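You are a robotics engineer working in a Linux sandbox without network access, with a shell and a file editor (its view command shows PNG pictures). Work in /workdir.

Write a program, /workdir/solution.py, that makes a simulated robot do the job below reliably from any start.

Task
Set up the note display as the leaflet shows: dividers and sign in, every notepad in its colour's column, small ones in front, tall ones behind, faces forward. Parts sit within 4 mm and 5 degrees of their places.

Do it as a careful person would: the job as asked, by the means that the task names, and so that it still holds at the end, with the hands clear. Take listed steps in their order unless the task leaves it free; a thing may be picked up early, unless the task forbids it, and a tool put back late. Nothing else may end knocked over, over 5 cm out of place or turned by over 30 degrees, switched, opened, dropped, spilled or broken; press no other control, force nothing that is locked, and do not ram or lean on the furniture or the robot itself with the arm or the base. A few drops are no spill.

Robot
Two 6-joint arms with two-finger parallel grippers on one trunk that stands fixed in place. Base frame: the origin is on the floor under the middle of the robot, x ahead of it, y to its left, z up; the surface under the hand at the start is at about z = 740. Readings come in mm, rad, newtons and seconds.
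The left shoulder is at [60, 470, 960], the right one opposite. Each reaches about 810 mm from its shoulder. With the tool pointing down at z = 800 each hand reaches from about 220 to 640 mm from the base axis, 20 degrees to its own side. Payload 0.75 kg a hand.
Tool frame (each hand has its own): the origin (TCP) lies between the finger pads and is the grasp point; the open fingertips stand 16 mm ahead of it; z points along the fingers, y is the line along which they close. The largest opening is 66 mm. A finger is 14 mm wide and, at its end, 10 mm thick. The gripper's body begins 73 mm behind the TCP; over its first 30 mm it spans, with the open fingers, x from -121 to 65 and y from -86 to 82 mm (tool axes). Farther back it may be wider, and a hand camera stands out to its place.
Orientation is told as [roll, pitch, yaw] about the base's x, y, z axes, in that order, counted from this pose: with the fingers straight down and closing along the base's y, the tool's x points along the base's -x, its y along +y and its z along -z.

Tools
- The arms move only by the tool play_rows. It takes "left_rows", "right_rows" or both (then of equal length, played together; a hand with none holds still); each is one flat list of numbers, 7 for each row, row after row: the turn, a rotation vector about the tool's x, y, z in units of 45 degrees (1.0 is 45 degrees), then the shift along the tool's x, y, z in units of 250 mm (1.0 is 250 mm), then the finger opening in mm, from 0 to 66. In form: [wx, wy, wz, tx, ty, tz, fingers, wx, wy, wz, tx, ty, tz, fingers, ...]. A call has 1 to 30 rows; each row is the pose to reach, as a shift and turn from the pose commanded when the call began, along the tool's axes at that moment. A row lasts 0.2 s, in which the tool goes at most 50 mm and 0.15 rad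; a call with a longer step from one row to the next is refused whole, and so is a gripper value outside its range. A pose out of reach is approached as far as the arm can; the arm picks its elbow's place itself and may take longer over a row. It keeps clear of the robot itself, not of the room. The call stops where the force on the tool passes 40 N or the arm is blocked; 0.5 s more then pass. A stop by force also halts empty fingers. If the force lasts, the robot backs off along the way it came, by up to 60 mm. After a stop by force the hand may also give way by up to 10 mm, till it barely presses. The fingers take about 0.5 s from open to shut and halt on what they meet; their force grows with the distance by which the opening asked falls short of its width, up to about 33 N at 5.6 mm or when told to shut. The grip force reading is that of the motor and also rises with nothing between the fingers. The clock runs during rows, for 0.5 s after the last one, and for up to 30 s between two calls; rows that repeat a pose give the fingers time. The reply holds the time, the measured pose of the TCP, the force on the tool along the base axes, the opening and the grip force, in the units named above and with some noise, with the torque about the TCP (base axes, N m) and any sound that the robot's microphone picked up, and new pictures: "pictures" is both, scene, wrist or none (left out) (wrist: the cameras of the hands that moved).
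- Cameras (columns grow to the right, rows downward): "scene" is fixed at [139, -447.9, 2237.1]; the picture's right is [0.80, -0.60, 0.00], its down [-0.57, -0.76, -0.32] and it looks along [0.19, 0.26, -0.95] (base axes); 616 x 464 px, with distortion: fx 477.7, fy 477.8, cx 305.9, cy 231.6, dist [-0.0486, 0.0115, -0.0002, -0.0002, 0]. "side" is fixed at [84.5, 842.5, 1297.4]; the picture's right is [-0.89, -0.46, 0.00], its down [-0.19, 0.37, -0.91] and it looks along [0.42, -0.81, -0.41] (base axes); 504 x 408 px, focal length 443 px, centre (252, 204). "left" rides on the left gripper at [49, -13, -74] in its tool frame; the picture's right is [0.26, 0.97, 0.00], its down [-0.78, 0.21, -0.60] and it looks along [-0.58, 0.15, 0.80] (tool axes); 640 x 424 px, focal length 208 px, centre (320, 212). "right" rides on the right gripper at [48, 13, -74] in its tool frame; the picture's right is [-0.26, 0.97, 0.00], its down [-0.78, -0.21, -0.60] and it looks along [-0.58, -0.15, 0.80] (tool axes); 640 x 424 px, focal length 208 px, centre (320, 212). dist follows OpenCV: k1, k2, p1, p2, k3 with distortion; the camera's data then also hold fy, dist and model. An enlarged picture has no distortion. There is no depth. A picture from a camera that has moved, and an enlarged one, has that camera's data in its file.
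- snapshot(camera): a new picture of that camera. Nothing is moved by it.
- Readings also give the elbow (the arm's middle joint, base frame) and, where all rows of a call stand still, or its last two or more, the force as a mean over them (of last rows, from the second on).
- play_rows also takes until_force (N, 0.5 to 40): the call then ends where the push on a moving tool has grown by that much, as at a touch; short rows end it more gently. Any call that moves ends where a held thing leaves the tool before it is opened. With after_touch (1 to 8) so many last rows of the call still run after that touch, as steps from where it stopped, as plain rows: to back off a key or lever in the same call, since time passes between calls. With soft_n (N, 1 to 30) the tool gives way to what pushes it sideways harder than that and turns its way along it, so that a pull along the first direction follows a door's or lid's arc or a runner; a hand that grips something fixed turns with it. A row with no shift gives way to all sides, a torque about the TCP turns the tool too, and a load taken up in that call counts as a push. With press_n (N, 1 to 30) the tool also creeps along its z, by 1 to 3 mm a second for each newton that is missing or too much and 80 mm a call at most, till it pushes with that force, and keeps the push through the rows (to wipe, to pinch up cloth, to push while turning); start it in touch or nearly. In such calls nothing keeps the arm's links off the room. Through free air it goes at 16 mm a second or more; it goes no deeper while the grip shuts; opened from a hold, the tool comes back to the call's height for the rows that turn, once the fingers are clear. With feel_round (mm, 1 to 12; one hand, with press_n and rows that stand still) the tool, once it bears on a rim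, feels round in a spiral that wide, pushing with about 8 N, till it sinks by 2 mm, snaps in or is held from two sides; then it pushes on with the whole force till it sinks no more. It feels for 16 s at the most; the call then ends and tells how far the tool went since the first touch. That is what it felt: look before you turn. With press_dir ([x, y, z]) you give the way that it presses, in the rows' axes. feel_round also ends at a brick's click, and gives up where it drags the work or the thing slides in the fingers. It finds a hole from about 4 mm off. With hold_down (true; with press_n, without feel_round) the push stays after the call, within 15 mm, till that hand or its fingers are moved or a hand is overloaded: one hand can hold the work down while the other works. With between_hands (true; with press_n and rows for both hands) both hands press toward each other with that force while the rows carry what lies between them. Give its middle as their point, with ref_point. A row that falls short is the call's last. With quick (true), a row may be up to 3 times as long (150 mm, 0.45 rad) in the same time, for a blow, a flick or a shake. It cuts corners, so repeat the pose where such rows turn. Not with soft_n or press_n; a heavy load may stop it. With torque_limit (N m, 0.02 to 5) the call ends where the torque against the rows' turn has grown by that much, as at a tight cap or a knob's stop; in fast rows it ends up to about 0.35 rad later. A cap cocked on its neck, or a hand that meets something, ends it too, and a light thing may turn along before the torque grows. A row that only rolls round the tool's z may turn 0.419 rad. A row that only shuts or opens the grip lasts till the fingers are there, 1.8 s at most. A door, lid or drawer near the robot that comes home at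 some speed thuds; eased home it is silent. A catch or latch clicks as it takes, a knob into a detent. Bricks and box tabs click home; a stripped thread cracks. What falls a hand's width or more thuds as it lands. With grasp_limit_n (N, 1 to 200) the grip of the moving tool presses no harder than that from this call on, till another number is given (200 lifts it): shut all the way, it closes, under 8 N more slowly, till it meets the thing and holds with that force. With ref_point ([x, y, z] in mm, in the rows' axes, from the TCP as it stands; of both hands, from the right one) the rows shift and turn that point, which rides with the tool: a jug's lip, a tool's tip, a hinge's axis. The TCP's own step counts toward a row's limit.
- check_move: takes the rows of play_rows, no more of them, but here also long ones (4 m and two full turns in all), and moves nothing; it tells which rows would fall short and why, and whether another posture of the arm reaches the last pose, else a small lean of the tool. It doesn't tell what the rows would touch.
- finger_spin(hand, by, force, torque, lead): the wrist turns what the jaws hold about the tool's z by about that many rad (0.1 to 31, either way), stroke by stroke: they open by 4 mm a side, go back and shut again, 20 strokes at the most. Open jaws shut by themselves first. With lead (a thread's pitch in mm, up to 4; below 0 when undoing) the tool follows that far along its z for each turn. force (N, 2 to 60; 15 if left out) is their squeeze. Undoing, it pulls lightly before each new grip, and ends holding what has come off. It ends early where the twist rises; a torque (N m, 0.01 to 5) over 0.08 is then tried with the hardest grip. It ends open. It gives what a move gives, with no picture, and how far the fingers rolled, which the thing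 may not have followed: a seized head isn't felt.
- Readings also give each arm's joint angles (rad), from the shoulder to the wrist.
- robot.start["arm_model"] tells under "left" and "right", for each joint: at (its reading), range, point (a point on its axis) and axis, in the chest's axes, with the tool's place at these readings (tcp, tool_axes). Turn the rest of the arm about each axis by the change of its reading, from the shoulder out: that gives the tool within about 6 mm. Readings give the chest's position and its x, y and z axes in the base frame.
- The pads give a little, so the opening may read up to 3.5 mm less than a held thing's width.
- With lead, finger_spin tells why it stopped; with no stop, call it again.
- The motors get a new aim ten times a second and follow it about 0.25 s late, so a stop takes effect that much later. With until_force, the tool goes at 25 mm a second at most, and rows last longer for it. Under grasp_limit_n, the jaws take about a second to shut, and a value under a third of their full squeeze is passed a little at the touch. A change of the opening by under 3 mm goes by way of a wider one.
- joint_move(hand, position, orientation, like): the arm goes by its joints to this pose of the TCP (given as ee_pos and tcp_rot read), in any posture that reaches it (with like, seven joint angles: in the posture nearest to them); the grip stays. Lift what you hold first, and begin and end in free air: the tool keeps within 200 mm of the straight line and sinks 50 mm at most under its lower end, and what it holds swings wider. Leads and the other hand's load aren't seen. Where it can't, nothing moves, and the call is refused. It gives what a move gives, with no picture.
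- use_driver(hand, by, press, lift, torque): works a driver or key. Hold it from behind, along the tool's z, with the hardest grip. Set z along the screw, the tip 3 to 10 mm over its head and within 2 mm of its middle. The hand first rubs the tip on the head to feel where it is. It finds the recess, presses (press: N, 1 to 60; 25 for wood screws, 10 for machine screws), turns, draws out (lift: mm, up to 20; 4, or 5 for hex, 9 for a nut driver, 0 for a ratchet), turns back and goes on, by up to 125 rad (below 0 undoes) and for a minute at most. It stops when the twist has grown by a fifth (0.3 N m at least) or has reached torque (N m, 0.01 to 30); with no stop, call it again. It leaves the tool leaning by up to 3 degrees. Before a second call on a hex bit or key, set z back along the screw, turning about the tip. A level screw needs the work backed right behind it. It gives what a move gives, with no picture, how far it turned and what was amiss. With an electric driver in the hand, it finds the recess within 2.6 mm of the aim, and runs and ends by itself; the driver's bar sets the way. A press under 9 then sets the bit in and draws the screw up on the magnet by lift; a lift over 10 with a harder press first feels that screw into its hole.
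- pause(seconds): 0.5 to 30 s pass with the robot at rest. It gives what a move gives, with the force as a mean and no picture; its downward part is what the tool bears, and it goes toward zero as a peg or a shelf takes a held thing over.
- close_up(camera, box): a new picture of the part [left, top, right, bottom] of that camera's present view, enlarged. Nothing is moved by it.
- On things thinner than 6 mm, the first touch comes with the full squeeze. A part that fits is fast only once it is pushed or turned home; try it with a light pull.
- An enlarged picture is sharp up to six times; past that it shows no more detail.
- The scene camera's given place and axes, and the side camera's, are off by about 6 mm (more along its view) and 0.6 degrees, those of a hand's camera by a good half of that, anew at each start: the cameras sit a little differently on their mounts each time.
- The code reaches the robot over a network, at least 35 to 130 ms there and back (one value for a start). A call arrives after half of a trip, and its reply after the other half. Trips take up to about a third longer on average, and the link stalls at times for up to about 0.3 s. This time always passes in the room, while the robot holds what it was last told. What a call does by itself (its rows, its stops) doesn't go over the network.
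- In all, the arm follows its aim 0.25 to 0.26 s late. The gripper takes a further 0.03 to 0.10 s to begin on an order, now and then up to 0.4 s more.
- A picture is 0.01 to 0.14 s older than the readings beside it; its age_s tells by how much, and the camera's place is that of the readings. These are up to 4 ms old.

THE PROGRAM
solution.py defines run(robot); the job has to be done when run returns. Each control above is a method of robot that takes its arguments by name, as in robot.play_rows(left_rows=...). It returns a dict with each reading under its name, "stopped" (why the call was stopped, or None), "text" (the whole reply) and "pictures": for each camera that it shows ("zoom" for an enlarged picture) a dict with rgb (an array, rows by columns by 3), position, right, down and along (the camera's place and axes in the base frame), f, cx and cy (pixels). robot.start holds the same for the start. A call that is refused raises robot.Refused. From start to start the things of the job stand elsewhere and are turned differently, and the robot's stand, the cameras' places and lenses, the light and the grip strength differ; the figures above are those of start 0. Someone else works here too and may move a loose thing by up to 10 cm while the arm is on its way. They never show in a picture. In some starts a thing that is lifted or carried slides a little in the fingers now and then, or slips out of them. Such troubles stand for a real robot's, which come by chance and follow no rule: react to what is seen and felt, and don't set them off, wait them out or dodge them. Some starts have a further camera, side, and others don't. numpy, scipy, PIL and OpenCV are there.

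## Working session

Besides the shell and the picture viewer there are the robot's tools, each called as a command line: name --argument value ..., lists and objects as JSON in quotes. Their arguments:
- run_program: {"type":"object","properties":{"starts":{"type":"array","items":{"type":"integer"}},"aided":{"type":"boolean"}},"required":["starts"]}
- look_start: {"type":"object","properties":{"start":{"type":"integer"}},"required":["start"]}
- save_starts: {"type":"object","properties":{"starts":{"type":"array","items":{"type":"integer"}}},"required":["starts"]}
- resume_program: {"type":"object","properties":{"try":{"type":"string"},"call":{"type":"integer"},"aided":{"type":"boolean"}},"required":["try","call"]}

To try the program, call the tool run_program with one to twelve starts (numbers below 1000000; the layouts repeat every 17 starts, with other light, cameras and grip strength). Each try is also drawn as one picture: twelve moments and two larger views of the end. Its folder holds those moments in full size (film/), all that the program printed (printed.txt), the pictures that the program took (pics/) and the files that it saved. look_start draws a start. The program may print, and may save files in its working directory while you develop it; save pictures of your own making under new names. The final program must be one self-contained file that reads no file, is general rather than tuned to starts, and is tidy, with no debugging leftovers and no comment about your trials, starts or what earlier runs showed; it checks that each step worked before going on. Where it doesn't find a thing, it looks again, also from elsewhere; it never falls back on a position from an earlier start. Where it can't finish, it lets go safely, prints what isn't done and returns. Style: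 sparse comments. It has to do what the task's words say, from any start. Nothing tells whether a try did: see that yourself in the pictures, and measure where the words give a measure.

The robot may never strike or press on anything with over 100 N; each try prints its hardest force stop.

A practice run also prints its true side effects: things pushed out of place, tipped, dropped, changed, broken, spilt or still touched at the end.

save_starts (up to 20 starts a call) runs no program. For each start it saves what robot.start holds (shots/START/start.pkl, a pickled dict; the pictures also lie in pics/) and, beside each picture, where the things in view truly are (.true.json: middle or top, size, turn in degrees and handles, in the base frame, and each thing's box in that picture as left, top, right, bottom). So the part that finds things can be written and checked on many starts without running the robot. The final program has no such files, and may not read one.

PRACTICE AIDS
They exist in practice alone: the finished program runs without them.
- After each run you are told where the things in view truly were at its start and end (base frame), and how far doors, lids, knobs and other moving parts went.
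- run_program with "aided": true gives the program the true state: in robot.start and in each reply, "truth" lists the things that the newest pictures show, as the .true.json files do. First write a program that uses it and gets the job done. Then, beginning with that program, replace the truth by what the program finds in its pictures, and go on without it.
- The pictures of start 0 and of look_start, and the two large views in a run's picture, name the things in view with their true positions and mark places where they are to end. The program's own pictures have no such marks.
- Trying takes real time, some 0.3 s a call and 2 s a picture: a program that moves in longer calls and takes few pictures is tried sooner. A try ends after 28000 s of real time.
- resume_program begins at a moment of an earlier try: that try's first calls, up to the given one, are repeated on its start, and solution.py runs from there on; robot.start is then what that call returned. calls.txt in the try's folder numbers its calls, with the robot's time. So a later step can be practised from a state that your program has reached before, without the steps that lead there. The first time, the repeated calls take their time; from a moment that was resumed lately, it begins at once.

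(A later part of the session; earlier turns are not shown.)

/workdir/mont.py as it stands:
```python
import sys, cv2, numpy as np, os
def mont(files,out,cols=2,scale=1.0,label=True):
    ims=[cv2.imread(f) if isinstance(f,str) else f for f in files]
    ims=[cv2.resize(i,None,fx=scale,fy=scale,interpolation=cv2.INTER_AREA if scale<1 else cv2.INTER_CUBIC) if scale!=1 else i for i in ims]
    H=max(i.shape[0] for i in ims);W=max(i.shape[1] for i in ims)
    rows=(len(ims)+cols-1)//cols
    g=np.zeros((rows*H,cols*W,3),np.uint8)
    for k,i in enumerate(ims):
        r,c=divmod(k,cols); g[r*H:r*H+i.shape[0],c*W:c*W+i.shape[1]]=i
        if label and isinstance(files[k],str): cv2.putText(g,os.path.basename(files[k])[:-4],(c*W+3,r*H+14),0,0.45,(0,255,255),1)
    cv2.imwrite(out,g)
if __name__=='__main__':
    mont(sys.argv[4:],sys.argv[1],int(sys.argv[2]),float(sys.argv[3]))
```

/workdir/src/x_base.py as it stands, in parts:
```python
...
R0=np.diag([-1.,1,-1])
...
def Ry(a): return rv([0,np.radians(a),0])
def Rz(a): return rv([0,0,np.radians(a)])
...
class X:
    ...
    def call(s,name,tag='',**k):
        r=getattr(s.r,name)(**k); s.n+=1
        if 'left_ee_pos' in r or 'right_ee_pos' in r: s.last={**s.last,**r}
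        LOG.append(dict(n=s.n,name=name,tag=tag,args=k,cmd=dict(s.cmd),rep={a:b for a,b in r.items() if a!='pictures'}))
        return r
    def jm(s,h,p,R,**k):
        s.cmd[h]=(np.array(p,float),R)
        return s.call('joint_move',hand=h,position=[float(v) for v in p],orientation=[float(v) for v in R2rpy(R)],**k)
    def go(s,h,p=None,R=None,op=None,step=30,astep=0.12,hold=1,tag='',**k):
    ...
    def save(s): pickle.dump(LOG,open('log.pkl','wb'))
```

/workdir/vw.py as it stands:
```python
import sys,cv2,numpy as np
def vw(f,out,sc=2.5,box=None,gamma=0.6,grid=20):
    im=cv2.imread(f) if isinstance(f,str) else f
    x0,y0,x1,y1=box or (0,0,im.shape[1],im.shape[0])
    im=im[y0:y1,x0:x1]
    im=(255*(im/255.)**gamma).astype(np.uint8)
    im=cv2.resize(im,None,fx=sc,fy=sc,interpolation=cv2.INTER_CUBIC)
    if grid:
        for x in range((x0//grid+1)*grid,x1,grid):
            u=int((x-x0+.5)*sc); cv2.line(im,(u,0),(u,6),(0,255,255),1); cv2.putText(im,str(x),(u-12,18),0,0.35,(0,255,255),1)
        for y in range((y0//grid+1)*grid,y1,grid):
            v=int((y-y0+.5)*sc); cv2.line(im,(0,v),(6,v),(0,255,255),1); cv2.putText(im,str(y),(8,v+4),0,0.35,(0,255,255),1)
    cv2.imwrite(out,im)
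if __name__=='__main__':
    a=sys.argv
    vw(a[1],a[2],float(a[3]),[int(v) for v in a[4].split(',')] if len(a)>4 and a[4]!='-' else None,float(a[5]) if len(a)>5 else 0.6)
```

View /workdir/v/a.png

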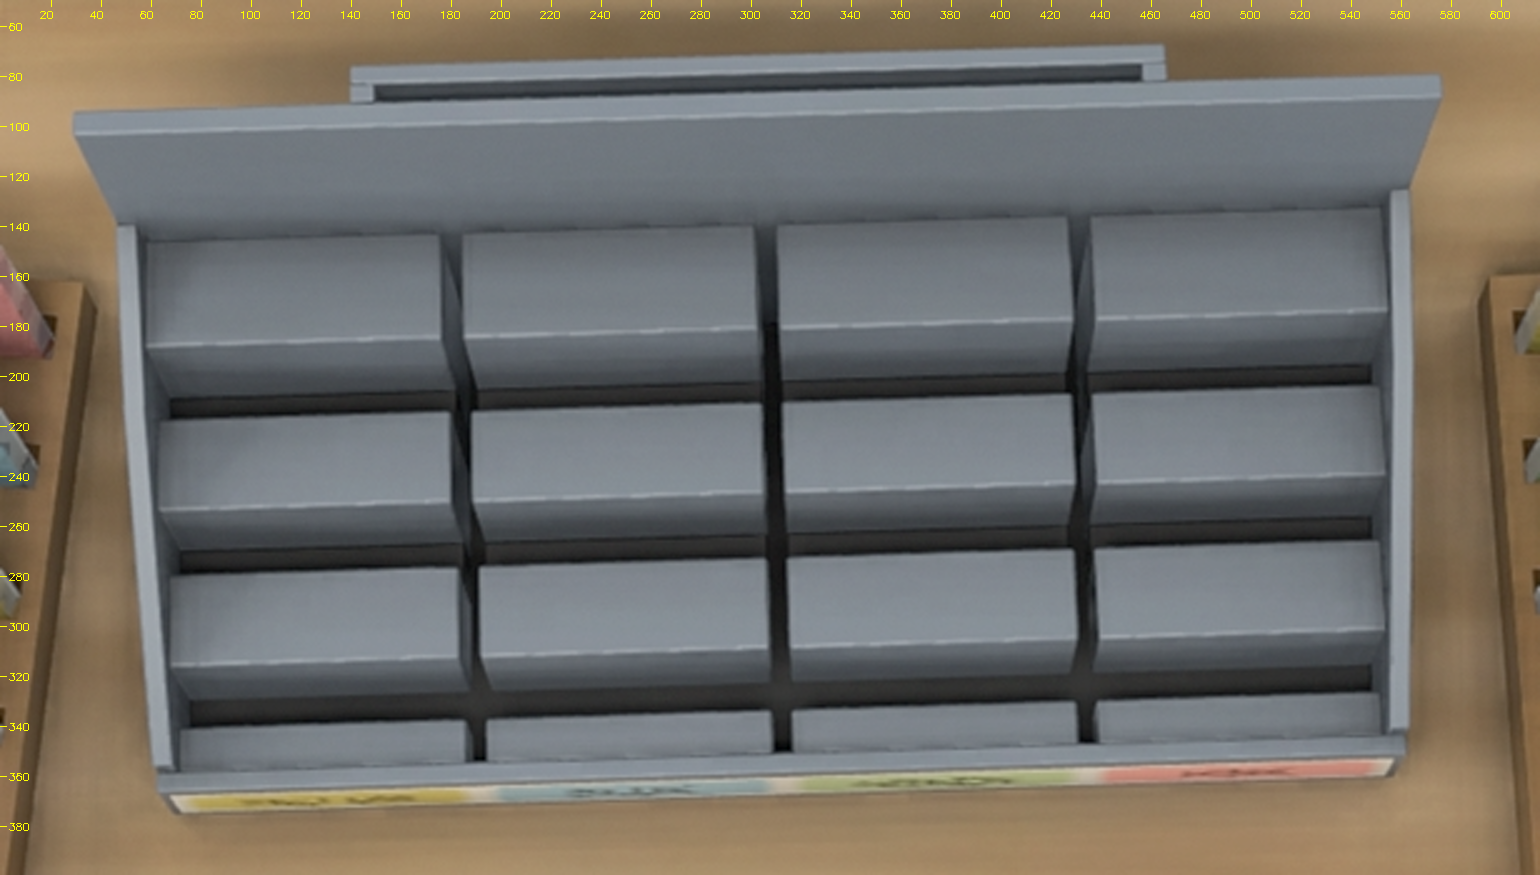

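View /workdir/v/b.png

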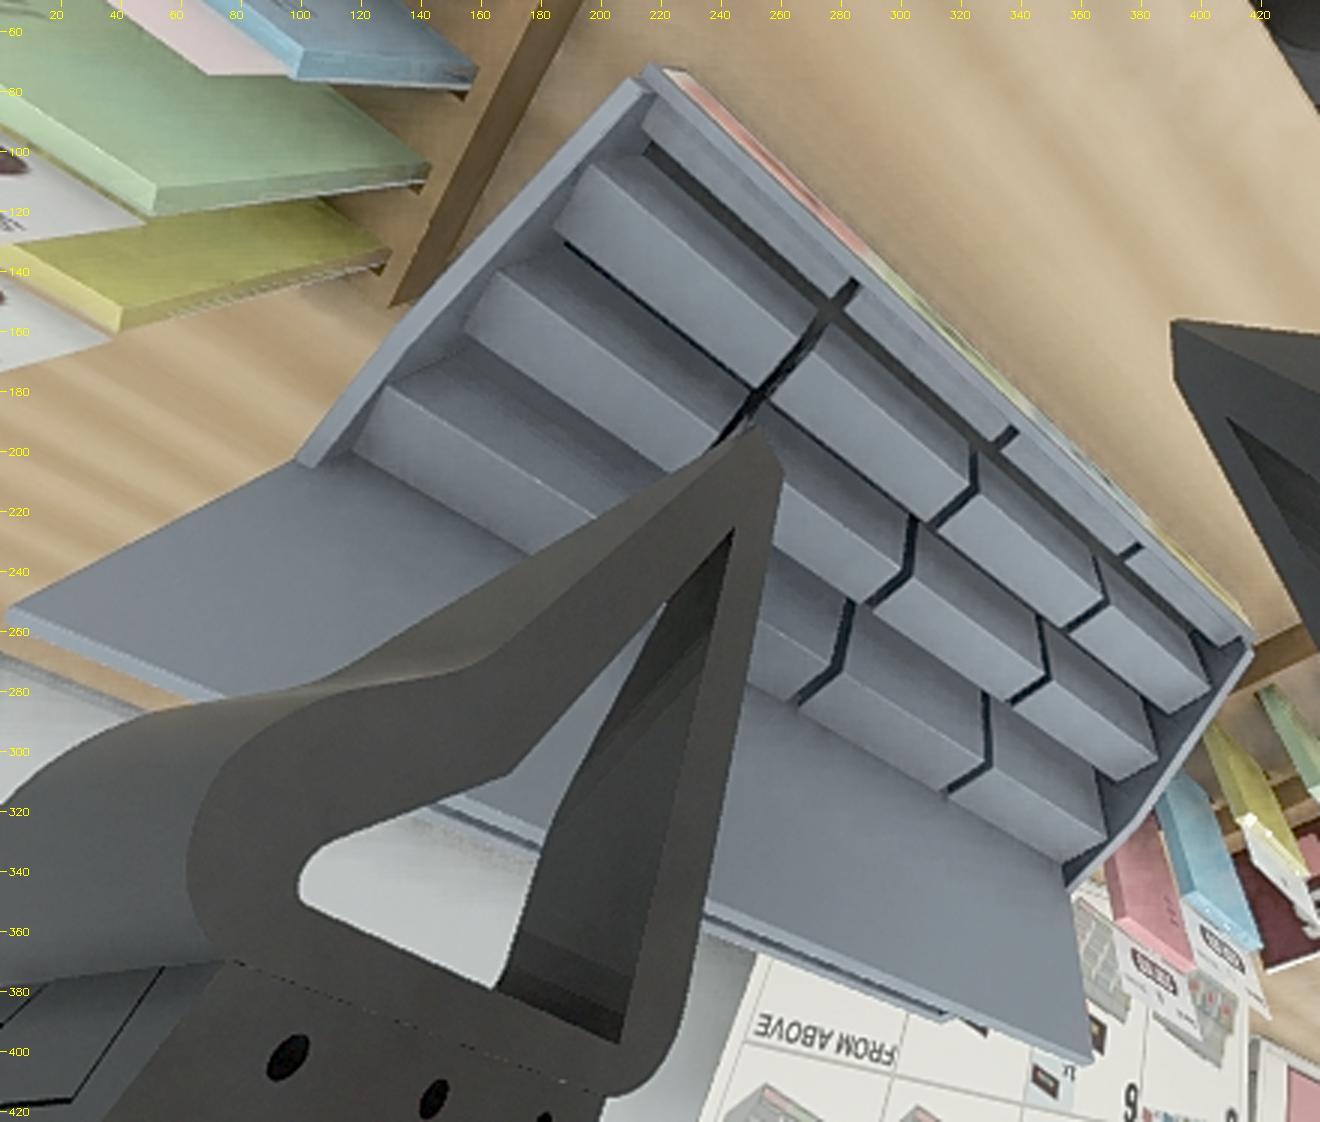

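```bash
cd /workdir; cat > /tmp/e.py <<'E'
def proj(c,P):
    d=np.array(P,float)-c['position']; z=d@c['along']
    return np.stack([d@c['right']/z*c['f']+c['cx'],d@c['down']/z*c['f']+c['cy']],-1)
def zoom(x,cam,c,pts,tag=''):
    u=proj(c,pts); H,W=c['rgb'].shape[:2]
    lo=np.clip(u.min(0),0,[W,H]);hi=np.clip(u.max(0),0,[W,H])
    try: return x.call('close_up',tag=tag,camera=cam,box=[int(lo[0]),int(lo[1]),int(hi[0]),int(hi[1])])
    except x.r.Refused as e: print(e)
def box(c,h): return [[c[0]+a*h[0],c[1]+b*h[1],z] for a in(-1,1) for b in(-1,1) for z in(740,740+h[2])]
def run(robot):
    x=X(robot); T=robot.start['truth']; 
    T=T['things'] if isinstance(T,dict) else T
    pads=np.array([t['centre'] for t in T if 'pad' in t['name']]); L=pads[pads[:,1]>-100].mean(0);Rr=pads[pads[:,1]<-100].mean(0)
    D=(L+Rr)/2; DV=np.mean([t['centre'] for t in T if 'div' in t['name']],0); S=[t['centre'] for t in T if 'sign' in t['name']][0]
    x.jm('left',[130,200,1100],Rz(-60)@R0); x.jm('right',[130,-200,1100],Rz(60)@R0)
    sc=x.call('snapshot',camera='scene')['pictures']['scene']; sd=x.call('snapshot',camera='side')['pictures']['side']
    for cam,c in(('scene',sc),('side',sd)):
        zoom(x,cam,c,box(D,(130,210,190)),'disp'); zoom(x,cam,c,box(DV,(100,100,130)),'div')
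        zoom(x,cam,c,box(L,(140,70,140)),'L'); zoom(x,cam,c,box(Rr,(140,70,140)),'R'); zoom(x,cam,c,box(S,(130,70,100)),'S')
    x.jm('left',[330,470,1100],R0)
    for p,R in (([330,D[1],1020],Ry(5)@R0),([D[0]-30,-300+D[1]+90,1020],Rz(90)@R0),([D[0]+30,-260+D[1]+90,1020],Rz(130)@R0),([D[0]-150,-260+D[1]+90,940],Rz(45)@Ry(-10)@R0)):
        x.jm('right',p,R); c=x.call('snapshot',camera='right')['pictures']['right']
        zoom(x,'right',c,box(D,(90,190,150)),'wdisp')
    x.save()
E
cat src/x_base.py /tmp/e.py > solution.py
```

```text
(no output)
```

run_program --starts '[3,4,14]' --aided true

```text
start 3: the program ran to its end; ended at 15 s after 27 calls; force stops 0; side effects: none; picture: runs/004_start3/film.png
truly, at the start (base frame, mm): small bagged notepad middle [396.0, 186.0, 784.0], turned -96.0 degrees; small bagged notepad middle [436.0, 181.0, 784.0], turned -96.0 degrees; square bagged notepad middle [475.0, 177.0, 796.0], turned -96.0 degrees; square bagged notepad middle [515.0, 172.0, 796.0], turned -96.0 degrees; tall bagged notepad middle [555.0, 168.0, 812.0], turned -96.0 degrees; tall bagged notepad middle [595.0, 163.0, 812.0], turned -96.0 degrees; small bagged notepad middle [379.0, -353.0, 784.0], turned -90.0 degrees; small bagged notepad middle [419.0, -353.0, 784.0], turned -90.0 degrees; square bagged notepad middle [459.0, -353.0, 796.0], turned -90.0 degrees; square bagged notepad middle [499.0, -352.0, 796.0], turned -90.0 degrees; tall bagged notepad middle [539.0, -352.0, 812.0], turned -90.0 degrees; tall bagged notepad middle [579.0, -352.0, 812.0], turned -90.0 degrees; display divider middle [581.0, -489.0, 805.0], turned -125.0 degrees; display divider middle [564.0, -514.0, 805.0], turned -125.0 degrees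; display divider middle [546.0, -538.0, 805.0], turned -125.0 degrees; header sign middle [490.0, 284.0, 788.0], turned -3.0 degrees
truly, at the end (base frame, mm): small bagged notepad middle [396.0, 186.0, 784.0], turned -96.0 degrees; small bagged notepad middle [436.0, 181.0, 784.0], turned -96.0 degrees; square bagged notepad middle [475.0, 177.0, 796.0], turned -96.0 degrees; square bagged notepad middle [515.0, 172.0, 796.0], turned -96.0 degrees; tall bagged notepad middle [555.0, 168.0, 812.0], turned -96.0 degrees; tall bagged notepad middle [595.0, 163.0, 812.0], turned -96.0 degrees; small bagged notepad middle [379.0, -353.0, 784.0], turned -90.0 degrees; small bagged notepad middle [419.0, -353.0, 784.0], turned -90.0 degrees; square bagged notepad middle [459.0, -353.0, 796.0], turned -90.0 degrees; square bagged notepad middle [499.0, -352.0, 796.0], turned -90.0 degrees; tall bagged notepad middle [539.0, -352.0, 812.0], turned -90.0 degrees; tall bagged notepad middle [579.0, -352.0, 812.0], turned -90.0 degrees; display divider middle [581.0, -489.0, 805.0], turned -125.0 degrees; display divider middle [564.0, -514.0, 805.0], turned -125.0 degrees; display divider middle [546.0, -538.0, 805.0], turned -125.0 degrees; header sign middle [490.0, 284.0, 788.0], turned -3.0 degrees

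start 4: the program ran to its end; ended at 14 s after 27 calls; force stops 0; side effects: none; picture: runs/004_start4/film.png
truly, at the start (base frame, mm): small bagged notepad middle [313.0, 175.0, 784.0], turned -91.0 degrees; small bagged notepad middle [353.0, 174.0, 784.0], turned -91.0 degrees; square bagged notepad middle [393.0, 173.0, 796.0], turned -91.0 degrees; square bagged notepad middle [433.0, 172.0, 796.0], turned -91.0 degrees; tall bagged notepad middle [473.0, 171.0, 812.0], turned -91.0 degrees; tall bagged notepad middle [513.0, 170.0, 812.0], turned -91.0 degrees; small bagged notepad middle [314.0, -357.0, 784.0], turned -84.0 degrees; small bagged notepad middle [354.0, -353.0, 784.0], turned -84.0 degrees; square bagged notepad middle [394.0, -349.0, 796.0], turned -84.0 degrees; square bagged notepad middle [434.0, -345.0, 796.0], turned -84.0 degrees; tall bagged notepad middle [474.0, -341.0, 812.0], turned -84.0 degrees; tall bagged notepad middle [513.0, -336.0, 812.0], turned -84.0 degrees; display divider middle [469.0, -482.0, 805.0], turned -63.0 degrees; display divider middle [483.0, -509.0, 805.0], turned -63.0 degrees; display divider middle [497.0, -535.0, 805.0], turned -63.0 degrees; header sign middle [373.0, 290.0, 788.0], turned 2.0 degrees
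truly, at the end (base frame, mm): small bagged notepad middle [313.0, 175.0, 784.0], turned -91.0 degrees; small bagged notepad middle [353.0, 174.0, 784.0], turned -91.0 degrees; square bagged notepad middle [393.0, 173.0, 796.0], turned -91.0 degrees; square bagged notepad middle [433.0, 172.0, 796.0], turned -91.0 degrees; tall bagged notepad middle [473.0, 171.0, 812.0], turned -91.0 degrees; tall bagged notepad middle [513.0, 170.0, 812.0], turned -91.0 degrees; small bagged notepad middle [314.0, -357.0, 784.0], turned -84.0 degrees; small bagged notepad middle [354.0, -353.0, 784.0], turned -84.0 degrees; square bagged notepad middle [394.0, -349.0, 796.0], turned -84.0 degrees; square bagged notepad middle [434.0, -345.0, 796.0], turned -84.0 degrees; tall bagged notepad middle [474.0, -341.0, 812.0], turned -84.0 degrees; tall bagged notepad middle [513.0, -336.0, 812.0], turned -84.0 degrees; display divider middle [469.0, -482.0, 805.0], turned -63.0 degrees; display divider middle [483.0, -509.0, 805.0], turned -63.0 degrees; display divider middle [497.0, -535.0, 805.0], turned -63.0 degrees; header sign middle [373.0, 290.0, 788.0], turned 2.0 degrees

start 14: the program ran to its end; ended at 14 s after 27 calls; force stops 0; side effects: none; picture: runs/004_start14/film.png
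truly, at the start (base frame, mm): small bagged notepad middle [412.0, 181.0, 784.0], turned -92.0 degrees; small bagged notepad middle [452.0, 180.0, 784.0], turned -92.0 degrees; square bagged notepad middle [492.0, 178.0, 796.0], turned -92.0 degrees; square bagged notepad middle [532.0, 176.0, 796.0], turned -92.0 degrees; tall bagged notepad middle [572.0, 174.0, 812.0], turned -92.0 degrees; tall bagged notepad middle [612.0, 173.0, 812.0], turned -92.0 degrees; small bagged notepad middle [368.0, -335.0, 784.0], turned -91.0 degrees; small bagged notepad middle [408.0, -335.0, 784.0], turned -91.0 degrees; square bagged notepad middle [448.0, -336.0, 796.0], turned -91.0 degrees; square bagged notepad middle [488.0, -337.0, 796.0], turned -91.0 degrees; tall bagged notepad middle [528.0, -337.0, 812.0], turned -91.0 degrees; tall bagged notepad middle [568.0, -338.0, 812.0], turned -91.0 degrees; display divider middle [535.0, -432.0, 805.0], turned -91.0 degrees; display divider middle [534.0, -462.0, 805.0], turned -91.0 degrees; display divider middle [533.0, -492.0, 805.0], turned -91.0 degrees; header sign middle [487.0, 278.0, 788.0], turned -1.0 degrees
truly, at the end (base frame, mm): small bagged notepad middle [412.0, 181.0, 784.0], turned -92.0 degrees; small bagged notepad middle [452.0, 180.0, 784.0], turned -92.0 degrees; square bagged notepad middle [492.0, 178.0, 796.0], turned -92.0 degrees; square bagged notepad middle [532.0, 176.0, 796.0], turned -92.0 degrees; tall bagged notepad middle [572.0, 174.0, 812.0], turned -92.0 degrees; tall bagged notepad middle [612.0, 173.0, 812.0], turned -92.0 degrees; small bagged notepad middle [368.0, -335.0, 784.0], turned -91.0 degrees; small bagged notepad middle [408.0, -335.0, 784.0], turned -91.0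 degrees; square bagged notepad middle [448.0, -336.0, 796.0], turned -91.0 degrees; square bagged notepad middle [488.0, -337.0, 796.0], turned -91.0 degrees; tall bagged notepad middle [528.0, -337.0, 812.0], turned -91.0 degrees; tall bagged notepad middle [568.0, -338.0, 812.0], turned -91.0 degrees; display divider middle [535.0, -432.0, 805.0], turned -91.0 degrees; display divider middle [534.0, -462.0, 805.0], turned -91.0 degrees; display divider middle [533.0, -492.0, 805.0], turned -91.0 degrees; header sign middle [487.0, 278.0, 788.0], turned -1.0 degrees
```

```bash
cd /workdir; ls runs; ls runs/004*/pics/*.png
```

```text
002_start3
003_start3
004_start14
004_start3
004_start4
runs/004_start14/pics/000_left.png
runs/004_start14/pics/000_right.png
runs/004_start14/pics/000_scene.png
runs/004_start14/pics/000_side.png
runs/004_start14/pics/003_scene.png
runs/004_start14/pics/004_side.png
runs/004_start14/pics/005_zoom.png
runs/004_start14/pics/006_zoom.png
runs/004_start14/pics/007_zoom.png
runs/004_start14/pics/008_zoom.png
runs/004_start14/pics/009_zoom.png
runs/004_start14/pics/010_zoom.png
runs/004_start14/pics/011_zoom.png
runs/004_start14/pics/012_zoom.png
runs/004_start14/pics/013_zoom.png
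runs/004_start14/pics/014_zoom.png
runs/004_start14/pics/017_right.png
runs/004_start14/pics/018_zoom.png
runs/004_start14/pics/021_right.png
runs/004_start14/pics/022_zoom.png
runs/004_start14/pics/024_right.png
runs/004_start14/pics/025_zoom.png
runs/004_start14/pics/027_right.png
runs/004_start14/pics/028_zoom.png
runs/004_start3/pics/000_left.png
runs/004_start3/pics/000_right.png
runs/004_start3/pics/000_scene.png
runs/004_start3/pics/000_side.png
runs/004_start3/pics/003_scene.png
runs/004_start3/pics/004_side.png
runs/004_start3/pics/005_zoom.png
runs/004_start3/pics/006_zoom.png
runs/004_start3/pics/007_zoom.png
runs/004_start3/pics/008_zoom.png
runs/004_start3/pics/009_zoom.png
runs/004_start3/pics/010_zoom.png
runs/004_start3/pics/011_zoom.png
runs/004_start3/pics/012_zoom.png
runs/004_start3/pics/013_zoom.png
runs/004_start3/pics/014_zoom.png
runs/004_start3/pics/018_right.png
runs/004_start3/pics/019_zoom.png
runs/004_start3/pics/021_right.png
runs/004_start3/pics/022_zoom.png
runs/004_start3/pics/024_right.png
runs/004_start3/pics/025_zoom.png
runs/004_start3/pics/028_right.png
runs/004_start3/pics/029_zoom.png
runs/004_start4/pics/000_left.png
runs/004_start4/pics/000_right.png
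runs/004_start4/pics/000_scene.png
runs/004_start4/pics/000_side.png
runs/004_start4/pics/003_scene.png
runs/004_start4/pics/004_side.png
runs/004_start4/pics/005_zoom.png
runs/004_start4/pics/006_zoom.png
runs/004_start4/pics/007_zoom.png
runs/004_start4/pics/008_zoom.png
runs/004_start4/pics/009_zoom.png
runs/004_start4/pics/010_zoom.png
runs/004_start4/pics/011_zoom.png
runs/004_start4/pics/012_zoom.png
runs/004_start4/pics/013_zoom.png
runs/004_start4/pics/014_zoom.png
runs/004_start4/pics/017_right.png
runs/004_start4/pics/018_zoom.png
runs/004_start4/pics/021_right.png
runs/004_start4/pics/022_zoom.png
runs/004_start4/pics/024_right.png
runs/004_start4/pics/025_zoom.png
runs/004_start4/pics/027_right.png
runs/004_start4/pics/028_zoom.png
```

```bash
cd /workdir; P=runs/004_start14/pics; Q=runs/004_start4/pics; S=runs/004_start3/pics; python3 mont.py v/a.png 3 1 $P/010_zoom.png $P/011_zoom.png $P/012_zoom.png $Q/005_zoom.png $Q/006_zoom.png $S/011_zoom.png $S/012_zoom.png $P/014_zoom.png $Q/003_scene.png;  python3 mont.py v/b.png 3 1 $Q/018_zoom.png $Q/022_zoom.png $Q/025_zoom.png $Q/028_zoom.png $P/025_zoom.png $P/028_zoom.png
```

```text
(no output)
```

View /workdir/v/a.png

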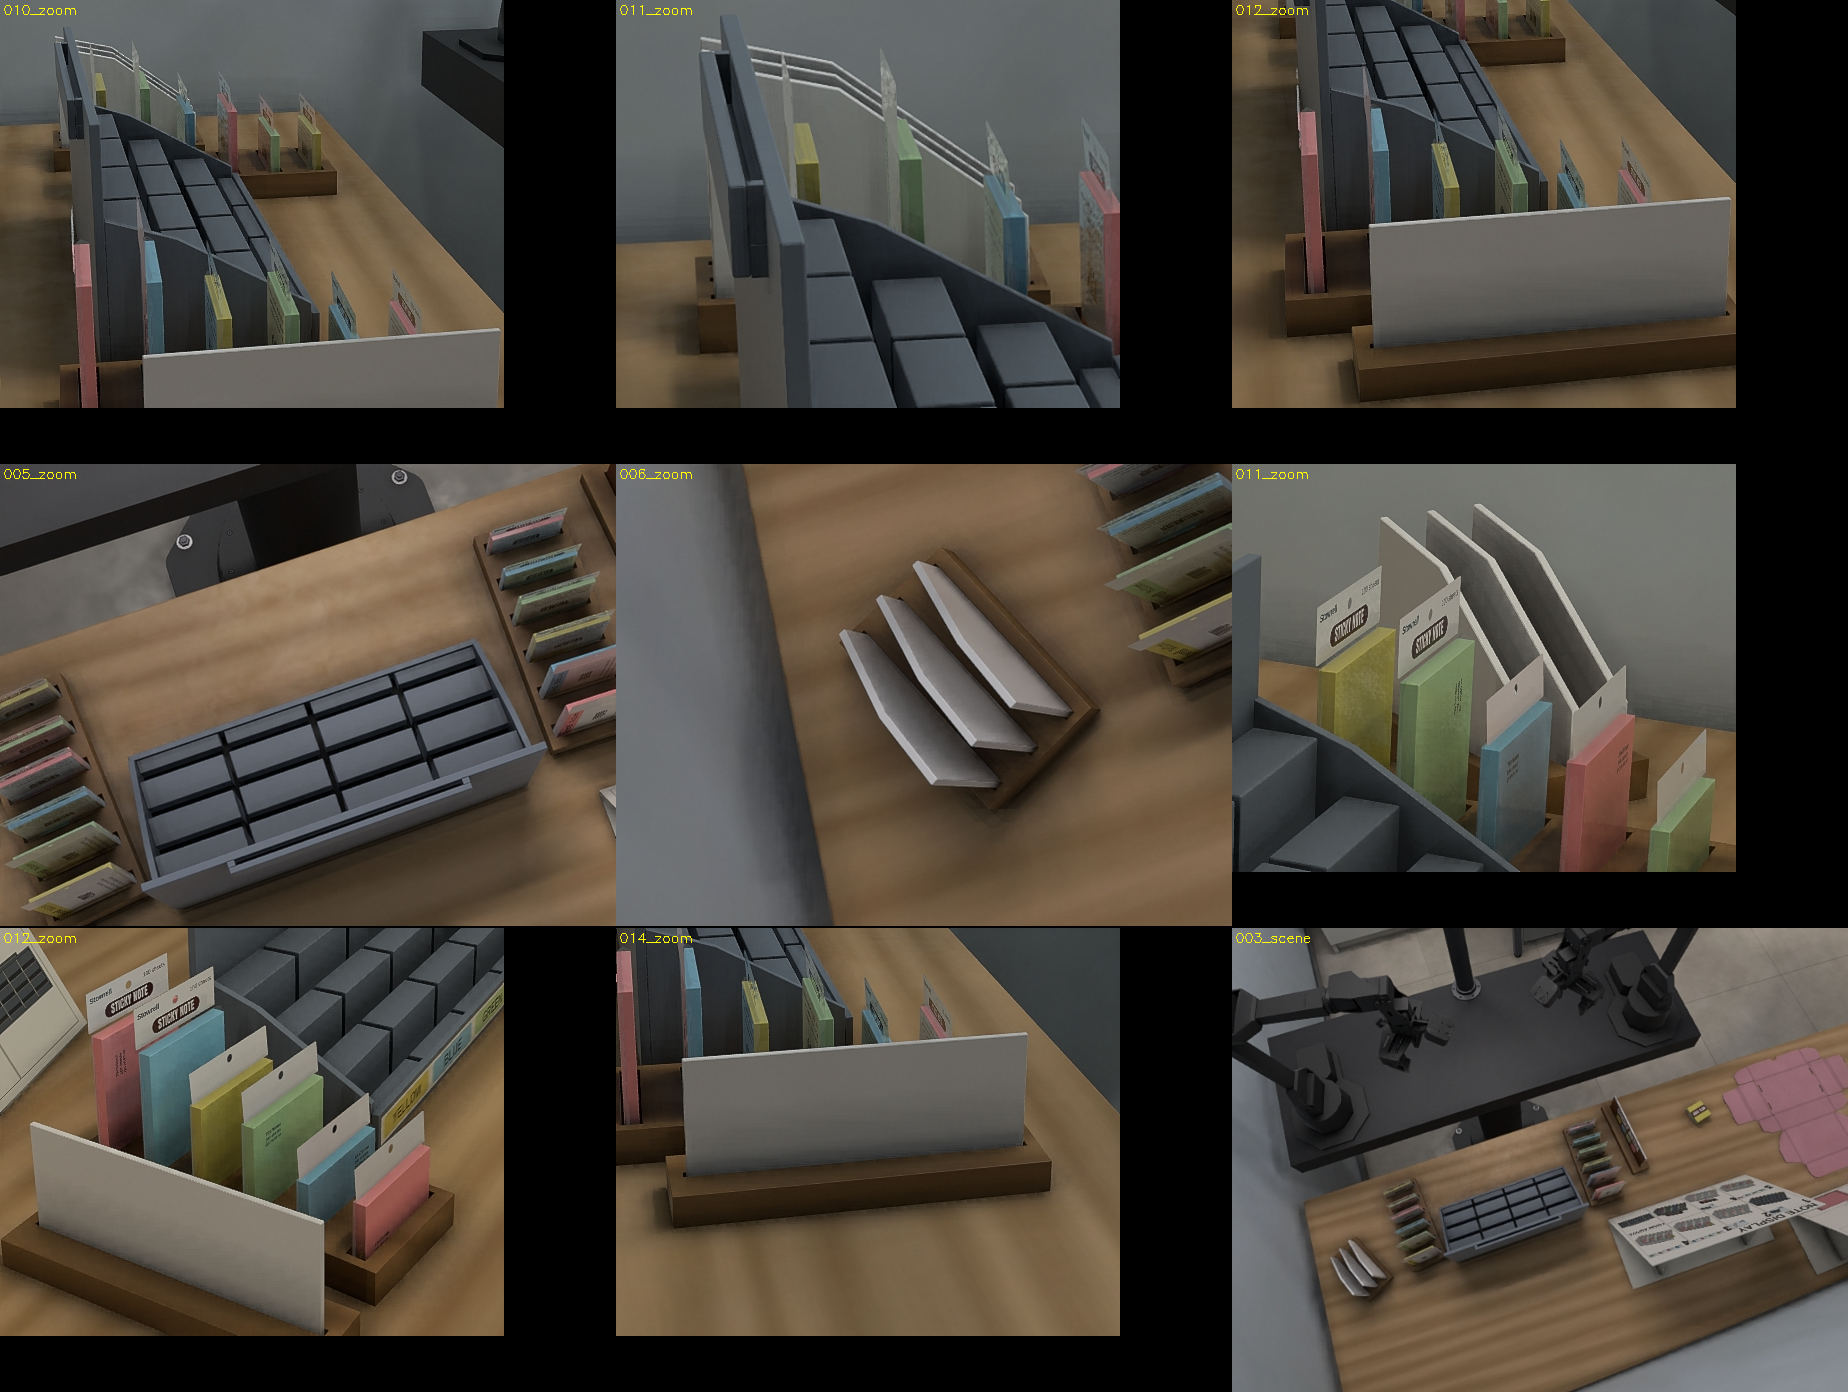

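View /workdir/v/b.png

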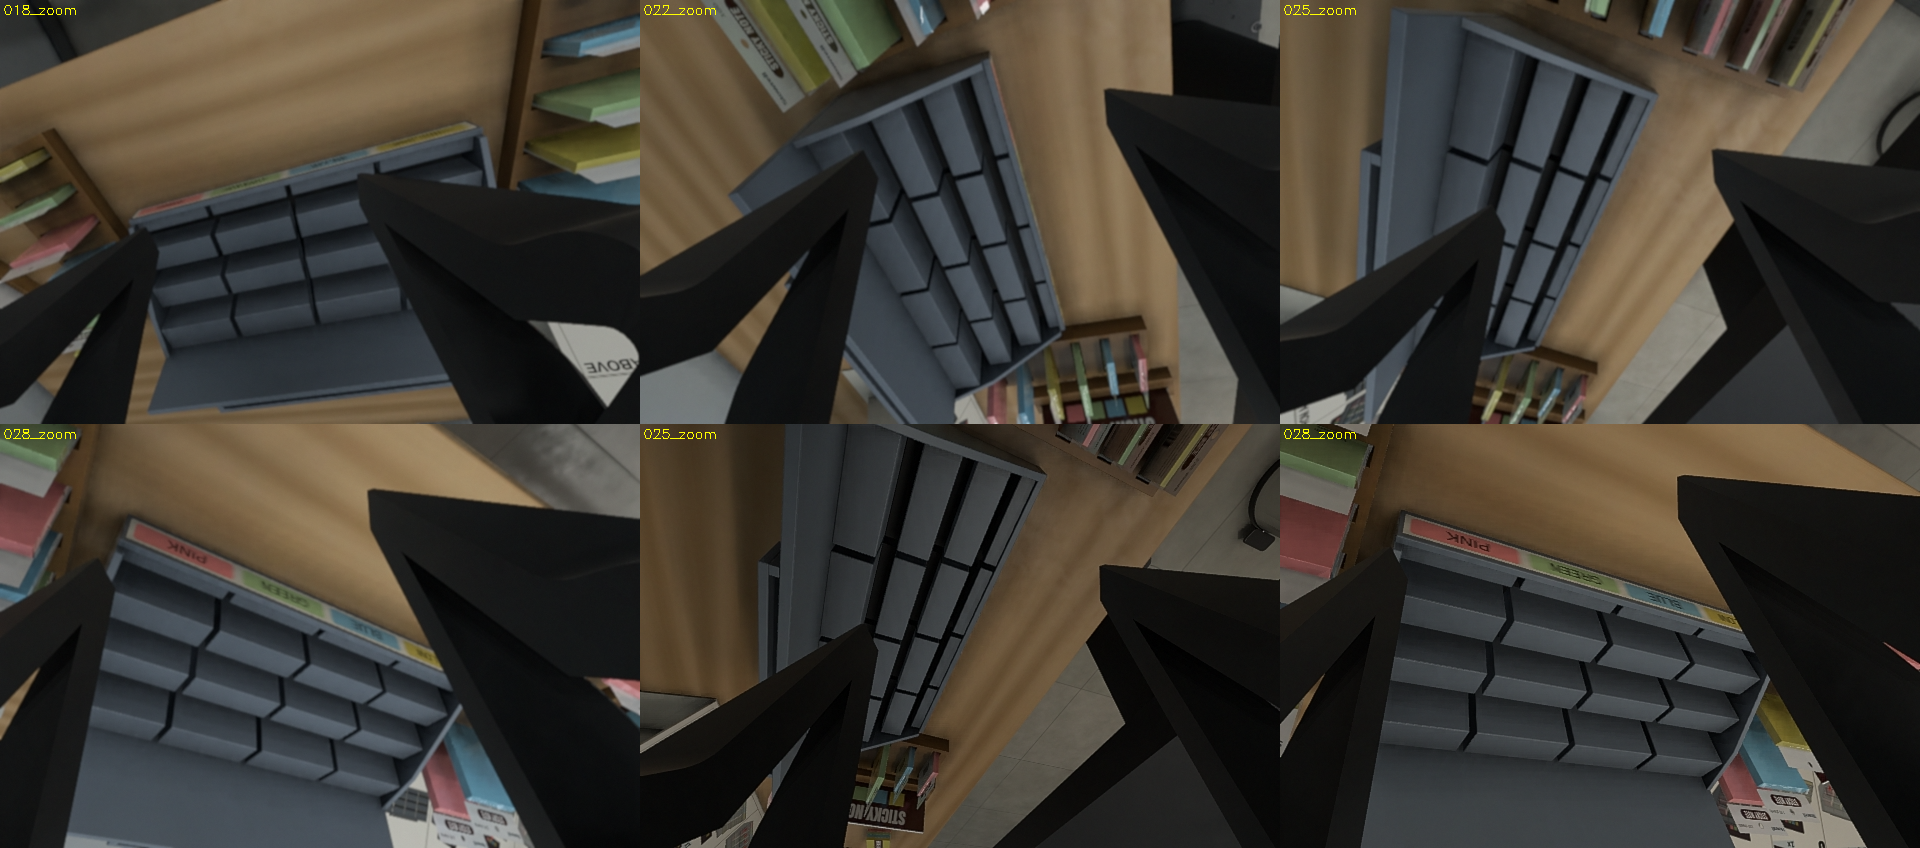

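```bash
cd /workdir; cat > /tmp/ba.py <<'E'
import numpy as np, json
from scipy.optimize import least_squares
from scipy.spatial.transform import Rotation as Rot
P0=dict(P=87,S=6,T=5,xf=-75,a0=-58,b1=-46,a1=-20,b2=-8,a2=20,b3=32,hf=30,h0=25,h1=50,h2=70,h3=90,f1=6,f2=20,f3=40,hb=190,s0=40,s1=90,s2=100,xk=20,hw=106,sw=101,hx=11,sx=6,hh=185)
def pts(g):
    g=type('G',(),g); W=2*g.P-g.S/2; xb=68; O=W+g.T
    yl=lambda c:W-c*g.P; yr=lambda c:W-c*g.P-g.P+g.S
    A=[((74,114),(xb+g.T,O,g.hb)),((74,135),(xb,O,g.hb)),((1440,75),(xb+g.T,-O,g.hb)),((1441,97),(xb,-O,g.hb)),
    ((147,241),(xb,yl(0),g.h3)),((439,235),(xb,yr(0),g.h3)),((147,347),(g.b3,yl(0),g.h3)),((441,340),(g.b3,yr(0),g.h3)),((171,398),(g.b3,yl(0),g.f3)),((456,390),(g.b3,yr(0),g.f3)),
    ((1091,216),(xb,yl(3),g.h3)),((1383,208),(xb,yr(3),g.h3)),((1095,318),(g.b3,yl(3),g.h3)),((1387,310),(g.b3,yr(3),g.h3)),((1371,364),(g.b3,yr(3),g.f3)),
    ((160,422),(g.a2,yl(0),g.h2)),((450,412),(g.a2,yr(0),g.h2)),((160,511),(g.b2,yl(0),g.h2)),((451,503),(g.b2,yr(0),g.h2)),((180,550),(g.b2,yl(0),g.f2)),
    ((1379,385),(g.a2,yr(3),g.h2)),((1385,473),(g.b2,yr(3),g.h2)),((1371,517),(g.b2,yr(3),g.f2)),
    ((171,577),(g.a1,yl(0),g.h1)),((458,568),(g.a1,yr(0),g.h1)),((171,665),(g.b1,yl(0),g.h1)),((461,657),(g.b1,yr(0),g.h1)),((190,700),(g.b1,yl(0),g.f1)),
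    ((1378,540),(g.a1,yr(3),g.h1)),((1384,629),(g.b1,yr(3),g.h1)),((1371,665),(g.b1,yr(3),g.f1)),
    ((181,730),(g.a0,yl(0),g.h0)),((465,720),(g.a0,yr(0),g.h0)),((1377,692),(g.a0,yr(3),g.h0)),((472,411),(g.a2,yl(1),g.h2)),((762,403),(g.a2,yr(1),g.h2)),
    ((157,790),(g.xf,O,g.hf)),((1406,752),(g.xf,-O,g.hf)),((118,226),(xb,O,g.s2)),((1409,190),(xb,-O,g.s2)),((153,768),(g.xf+g.T,O,g.s0)),((1408,730),(g.xf+g.T,-O,g.s0)),
    ((351,68),(xb+g.T+g.hx,g.hw,g.hh)),((1164,45),(xb+g.T+g.hx,-g.hw,g.hh)),((374,86),(xb+g.T+g.sx,g.sw,g.hh)),((1141,65),(xb+g.T+g.sx,-g.sw,g.hh)),((181,813),(g.xf,O,0))]
    B=[((8,606),(xb,-O,g.hb)),((1092,1058),(xb,O,g.hb)),((297,460),(xb,-O,g.s2)),((630,78),(g.xf+g.T,-O,g.s0)),((392,328),(g.xk,-O,g.s1)),
    ((389,385),(g.b3,-W,g.h3)),((352,448),(xb,-W,g.h3)),((500,271),(g.b2,-W,g.h2)),((465,325),(g.a2,-W,g.h2)),((595,168),(g.b1,-W,g.h1)),((555,226),(g.a1,-W,g.h1)),((642,130),(g.a0,-W,g.h0)),
    ((1105,832),(g.b3,W,g.h3)),((1062,862),(xb,W,g.h3)),((1156,757),(g.b2,W,g.h2)),((1118,781),(g.a2,W,g.h2)),((1208,688),(g.b1,W,g.h1)),((1170,712),(g.a1,W,g.h1)),
    ((652,65),(g.xf,-O,g.hf)),((1064,886),(xb,W,g.s2)),((1253,652),(g.xf+g.T,O,g.s0)),((945,1018),(xb+g.T+g.hx,g.hw,g.hh))]
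    return A,B
cams=[json.load(open(f'runs/003_start3/pics/{n}.json')) for n in('004_zoom','009_right')]
K=list(P0)
def res(v):
    g=dict(zip(K,v)); D=v[len(K):len(K)+3]; out=[(v[:len(K)]-np.array(list(P0.values())))*0.01]
    for k,(L,c,sc,sg) in enumerate(zip(pts(g),cams,(2.5,3),([3,3,3,.5,.5,.5],[10,10,10,4,4,4]))):
        e=v[len(K)+3+6*k:][:6]; U=np.array([a for a,b in L])/sc+[0,50]; X=np.array([b for a,b in L],float)
        X=Rot.from_euler('z',D[2],degrees=True).apply(X)+[D[0],D[1],740]
        R=Rot.from_rotvec(e[3:],degrees=True).as_matrix()@np.array([c['right'],c['down'],c['along']]).T
        Y=(X-np.array(c['position'])-e[:3])@R
        out+=[(Y[:,:2]/Y[:,2:]*c['f']+[c['cx'],c['cy']]-U).ravel(),e/sg]
    return np.concatenate(out)
r=least_squares(res,np.r_[list(P0.values()),500,-90,0,np.zeros(12)],loss='soft_l1')
print({k:round(float(a),1) for k,a in zip(K,r.x)}); print(np.round(r.x[len(K):],1)); print(np.sqrt(np.mean(r.fun**2)),np.sort(np.abs(r.fun))[-8:])
E
python3 /tmp/ba.py
```

```text
{'P': 88.4, 'S': 6.2, 'T': 5.8, 'xf': -75.6, 'a0': -55.9, 'b1': -42.7, 'a1': -16.4, 'b2': -3.0, 'a2': 23.7, 'b3': 37.1, 'hf': 31.8, 'h0': 25.9, 'h1': 47.2, 'h2': 67.8, 'h3': 93.0, 'f1': 8.2, 'f2': 28.4, 'f3': 48.3, 'hb': 172.6, 's0': 38.2, 's1': 93.4, 's2': 106.2, 'xk': 18.2, 'hw': 107.4, 'sw': 101.1, 'hx': 11.7, 'sx': 6.5, 'hh': 170.5}
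[ 5.335e+02 -9.330e+01 -0.000e+00 -7.000e-01  6.000e-01 -2.000e-01
 -6.000e-01 -0.000e+00  0.000e+00  1.350e+01 -9.400e+00  2.100e+00
 -2.000e+00  2.200e+00 -5.000e-01]
0.4905733761918544 [1.19351125 1.21111369 1.3080027  1.34781273 1.35219003 1.45554097
 1.53304217 2.15172321]
```

```bash
cd /workdir; cat > /tmp/e.py <<'E'
def proj(c,P):
    d=np.array(P,float)-c['position']; z=d@c['along']
    return np.stack([d@c['right']/z*c['f']+c['cx'],d@c['down']/z*c['f']+c['cy']],-1)
def run(robot):
    x=X(robot); c=robot.start['pictures']['side']
    x.jm('right',[200,-400,1100],R0)
    P=np.array([400,200,1080.]); v=P-c['position']; v/=np.linalg.norm(v)
    z=np.array([0,0,-1.]); z-=v*(z@v); z/=np.linalg.norm(z)
    for k,(xa,op) in enumerate(((-v,10),(np.cross(v,z),10),(v,10),(-v,66))):
        R=np.stack([xa,np.cross(z,xa),z],1)
        try: x.jm('left',P+50*z,R)
        except robot.Refused as e: print(e); continue
        x.go('left',op=op,hold=3,pictures='wrist')
        u=proj(c,P); h=110*c['f']/np.linalg.norm(P-c['position'])
        x.call('close_up',camera='side',box=[int(u[0]-1.23*h),int(u[1]-h),int(u[0]+1.23*h),int(u[1]+h)])
    x.save()
E
cat src/x_base.py /tmp/e.py > solution.py
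```

```text
(no output)
```

run_program --starts '[6]'

```text
start 6: the program ran to its end; ended at 20 s after 13 calls; force stops 0; side effects: none; picture: runs/005_start6/film.png
truly, at the start (base frame, mm): small bagged notepad middle [385.0, 159.0, 784.0], turned -85.0 degrees; small bagged notepad middle [425.0, 162.0, 784.0], turned -85.0 degrees; square bagged notepad middle [464.0, 166.0, 796.0], turned -85.0 degrees; square bagged notepad middle [504.0, 169.0, 796.0], turned -85.0 degrees; tall bagged notepad middle [544.0, 172.0, 812.0], turned -85.0 degrees; tall bagged notepad middle [584.0, 176.0, 812.0], turned -85.0 degrees; small bagged notepad middle [363.0, -338.0, 784.0], turned -89.0 degrees; small bagged notepad middle [403.0, -338.0, 784.0], turned -89.0 degrees; square bagged notepad middle [443.0, -337.0, 796.0], turned -89.0 degrees; square bagged notepad middle [483.0, -337.0, 796.0], turned -89.0 degrees; tall bagged notepad middle [523.0, -336.0, 812.0], turned -89.0 degrees; tall bagged notepad middle [563.0, -335.0, 812.0], turned -89.0 degrees; display divider middle [602.0, -476.0, 805.0], turned -101.0 degrees; display divider middle [597.0, -505.0, 805.0], turned -101.0 degrees; display divider middle [591.0, -535.0, 805.0], turned -101.0 degrees; header sign middle [511.0, 326.0, 788.0], turned 7.0 degrees
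truly, at the end (base frame, mm): small bagged notepad middle [385.0, 159.0, 784.0], turned -85.0 degrees; small bagged notepad middle [425.0, 162.0, 784.0], turned -85.0 degrees; square bagged notepad middle [464.0, 166.0, 796.0], turned -85.0 degrees; square bagged notepad middle [504.0, 169.0, 796.0], turned -85.0 degrees; tall bagged notepad middle [544.0, 172.0, 812.0], turned -85.0 degrees; tall bagged notepad middle [584.0, 176.0, 812.0], turned -85.0 degrees; small bagged notepad middle [363.0, -338.0, 784.0], turned -89.0 degrees; small bagged notepad middle [403.0, -338.0, 784.0], turned -89.0 degrees; square bagged notepad middle [443.0, -337.0, 796.0], turned -89.0 degrees; square bagged notepad middle [483.0, -337.0, 796.0], turned -89.0 degrees; tall bagged notepad middle [523.0, -336.0, 812.0], turned -89.0 degrees; tall bagged notepad middle [563.0, -335.0, 812.0], turned -89.0 degrees; display divider middle [602.0, -476.0, 805.0], turned -101.0 degrees; display divider middle [597.0, -505.0, 805.0], turned -101.0 degrees; display divider middle [591.0, -535.0, 805.0], turned -101.0 degrees; header sign middle [511.0, 326.0, 788.0], turned 7.0 degrees
3  left cmd [ 398.   206.9 1030.5] err [  1.8  -2.1 -18.1] [ 1.33  1.9  -0.02] F [13.0, -11.6, 2.2] op 9.2 None
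6  left cmd [ 398.   206.9 1030.5] err [  1.4  -1.4 -18. ] [1.46 1.84 0.28] F [6.4, -5.2, -0.7] op 9.2 None
9  left cmd [ 398.   206.9 1030.5] err [  1.1  -1.2 -17.5] [ 1.45  1.92 -0.45] F [9.0, -7.7, 0.1] op 9.2 None
12  left cmd [ 398.   206.9 1030.5] err [  0.7  -0.9 -16.2] [ 1.45  1.88 -0.02] F [-0.7, 0.9, -5.8] op 65.6 None
```

```bash
cd /workdir; ls runs/005*/pics/*.png; cat runs/005*/pics/*zoom.json;  python3 mont.py v/a.png 2 1.7 runs/005*/pics/*zoom.png; python3 vw.py v/a.png v/a.png 1 - 0.5
```

```text
runs/005_start6/pics/000_left.png
runs/005_start6/pics/000_right.png
runs/005_start6/pics/000_scene.png
runs/005_start6/pics/000_side.png
runs/005_start6/pics/003_left.png
runs/005_start6/pics/005_zoom.png
runs/005_start6/pics/007_left.png
runs/005_start6/pics/008_zoom.png
runs/005_start6/pics/011_left.png
runs/005_start6/pics/012_zoom.png
runs/005_start6/pics/014_left.png
runs/005_start6/pics/016_zoom.png
{"position": [181.1, 975.1, 1197.4], "right": [-0.9346, -0.3556, 0.0], "down": [-0.1141, 0.2999, -0.9471], "along": [0.3368, -0.8852, -0.3209], "f": 1509.0, "cx": 120.3, "cy": 481.9, "age_s": 0.031}{"position": [181.1, 975.1, 1197.4], "right": [-0.9346, -0.3556, 0.0], "down": [-0.1141, 0.2999, -0.9471], "along": [0.3368, -0.8852, -0.3209], "f": 1509.0, "cx": 120.3, "cy": 481.9, "age_s": 0.025}{"position": [181.1, 975.1, 1197.4], "right": [-0.9346, -0.3556, 0.0], "down": [-0.1141, 0.2999, -0.9471], "along": [0.3368, -0.8852, -0.3209], "f": 1509.0, "cx": 120.3, "cy": 481.9, "age_s": 0.031}{"position": [181.1, 975.1, 1197.4], "right": [-0.9346, -0.3556, 0.0], "down": [-0.1141, 0.2999, -0.9471], "along": [0.3368, -0.8852, -0.3209], "f": 1509.0, "cx": 120.3, "cy": 481.9, "age_s": 0.048}
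```

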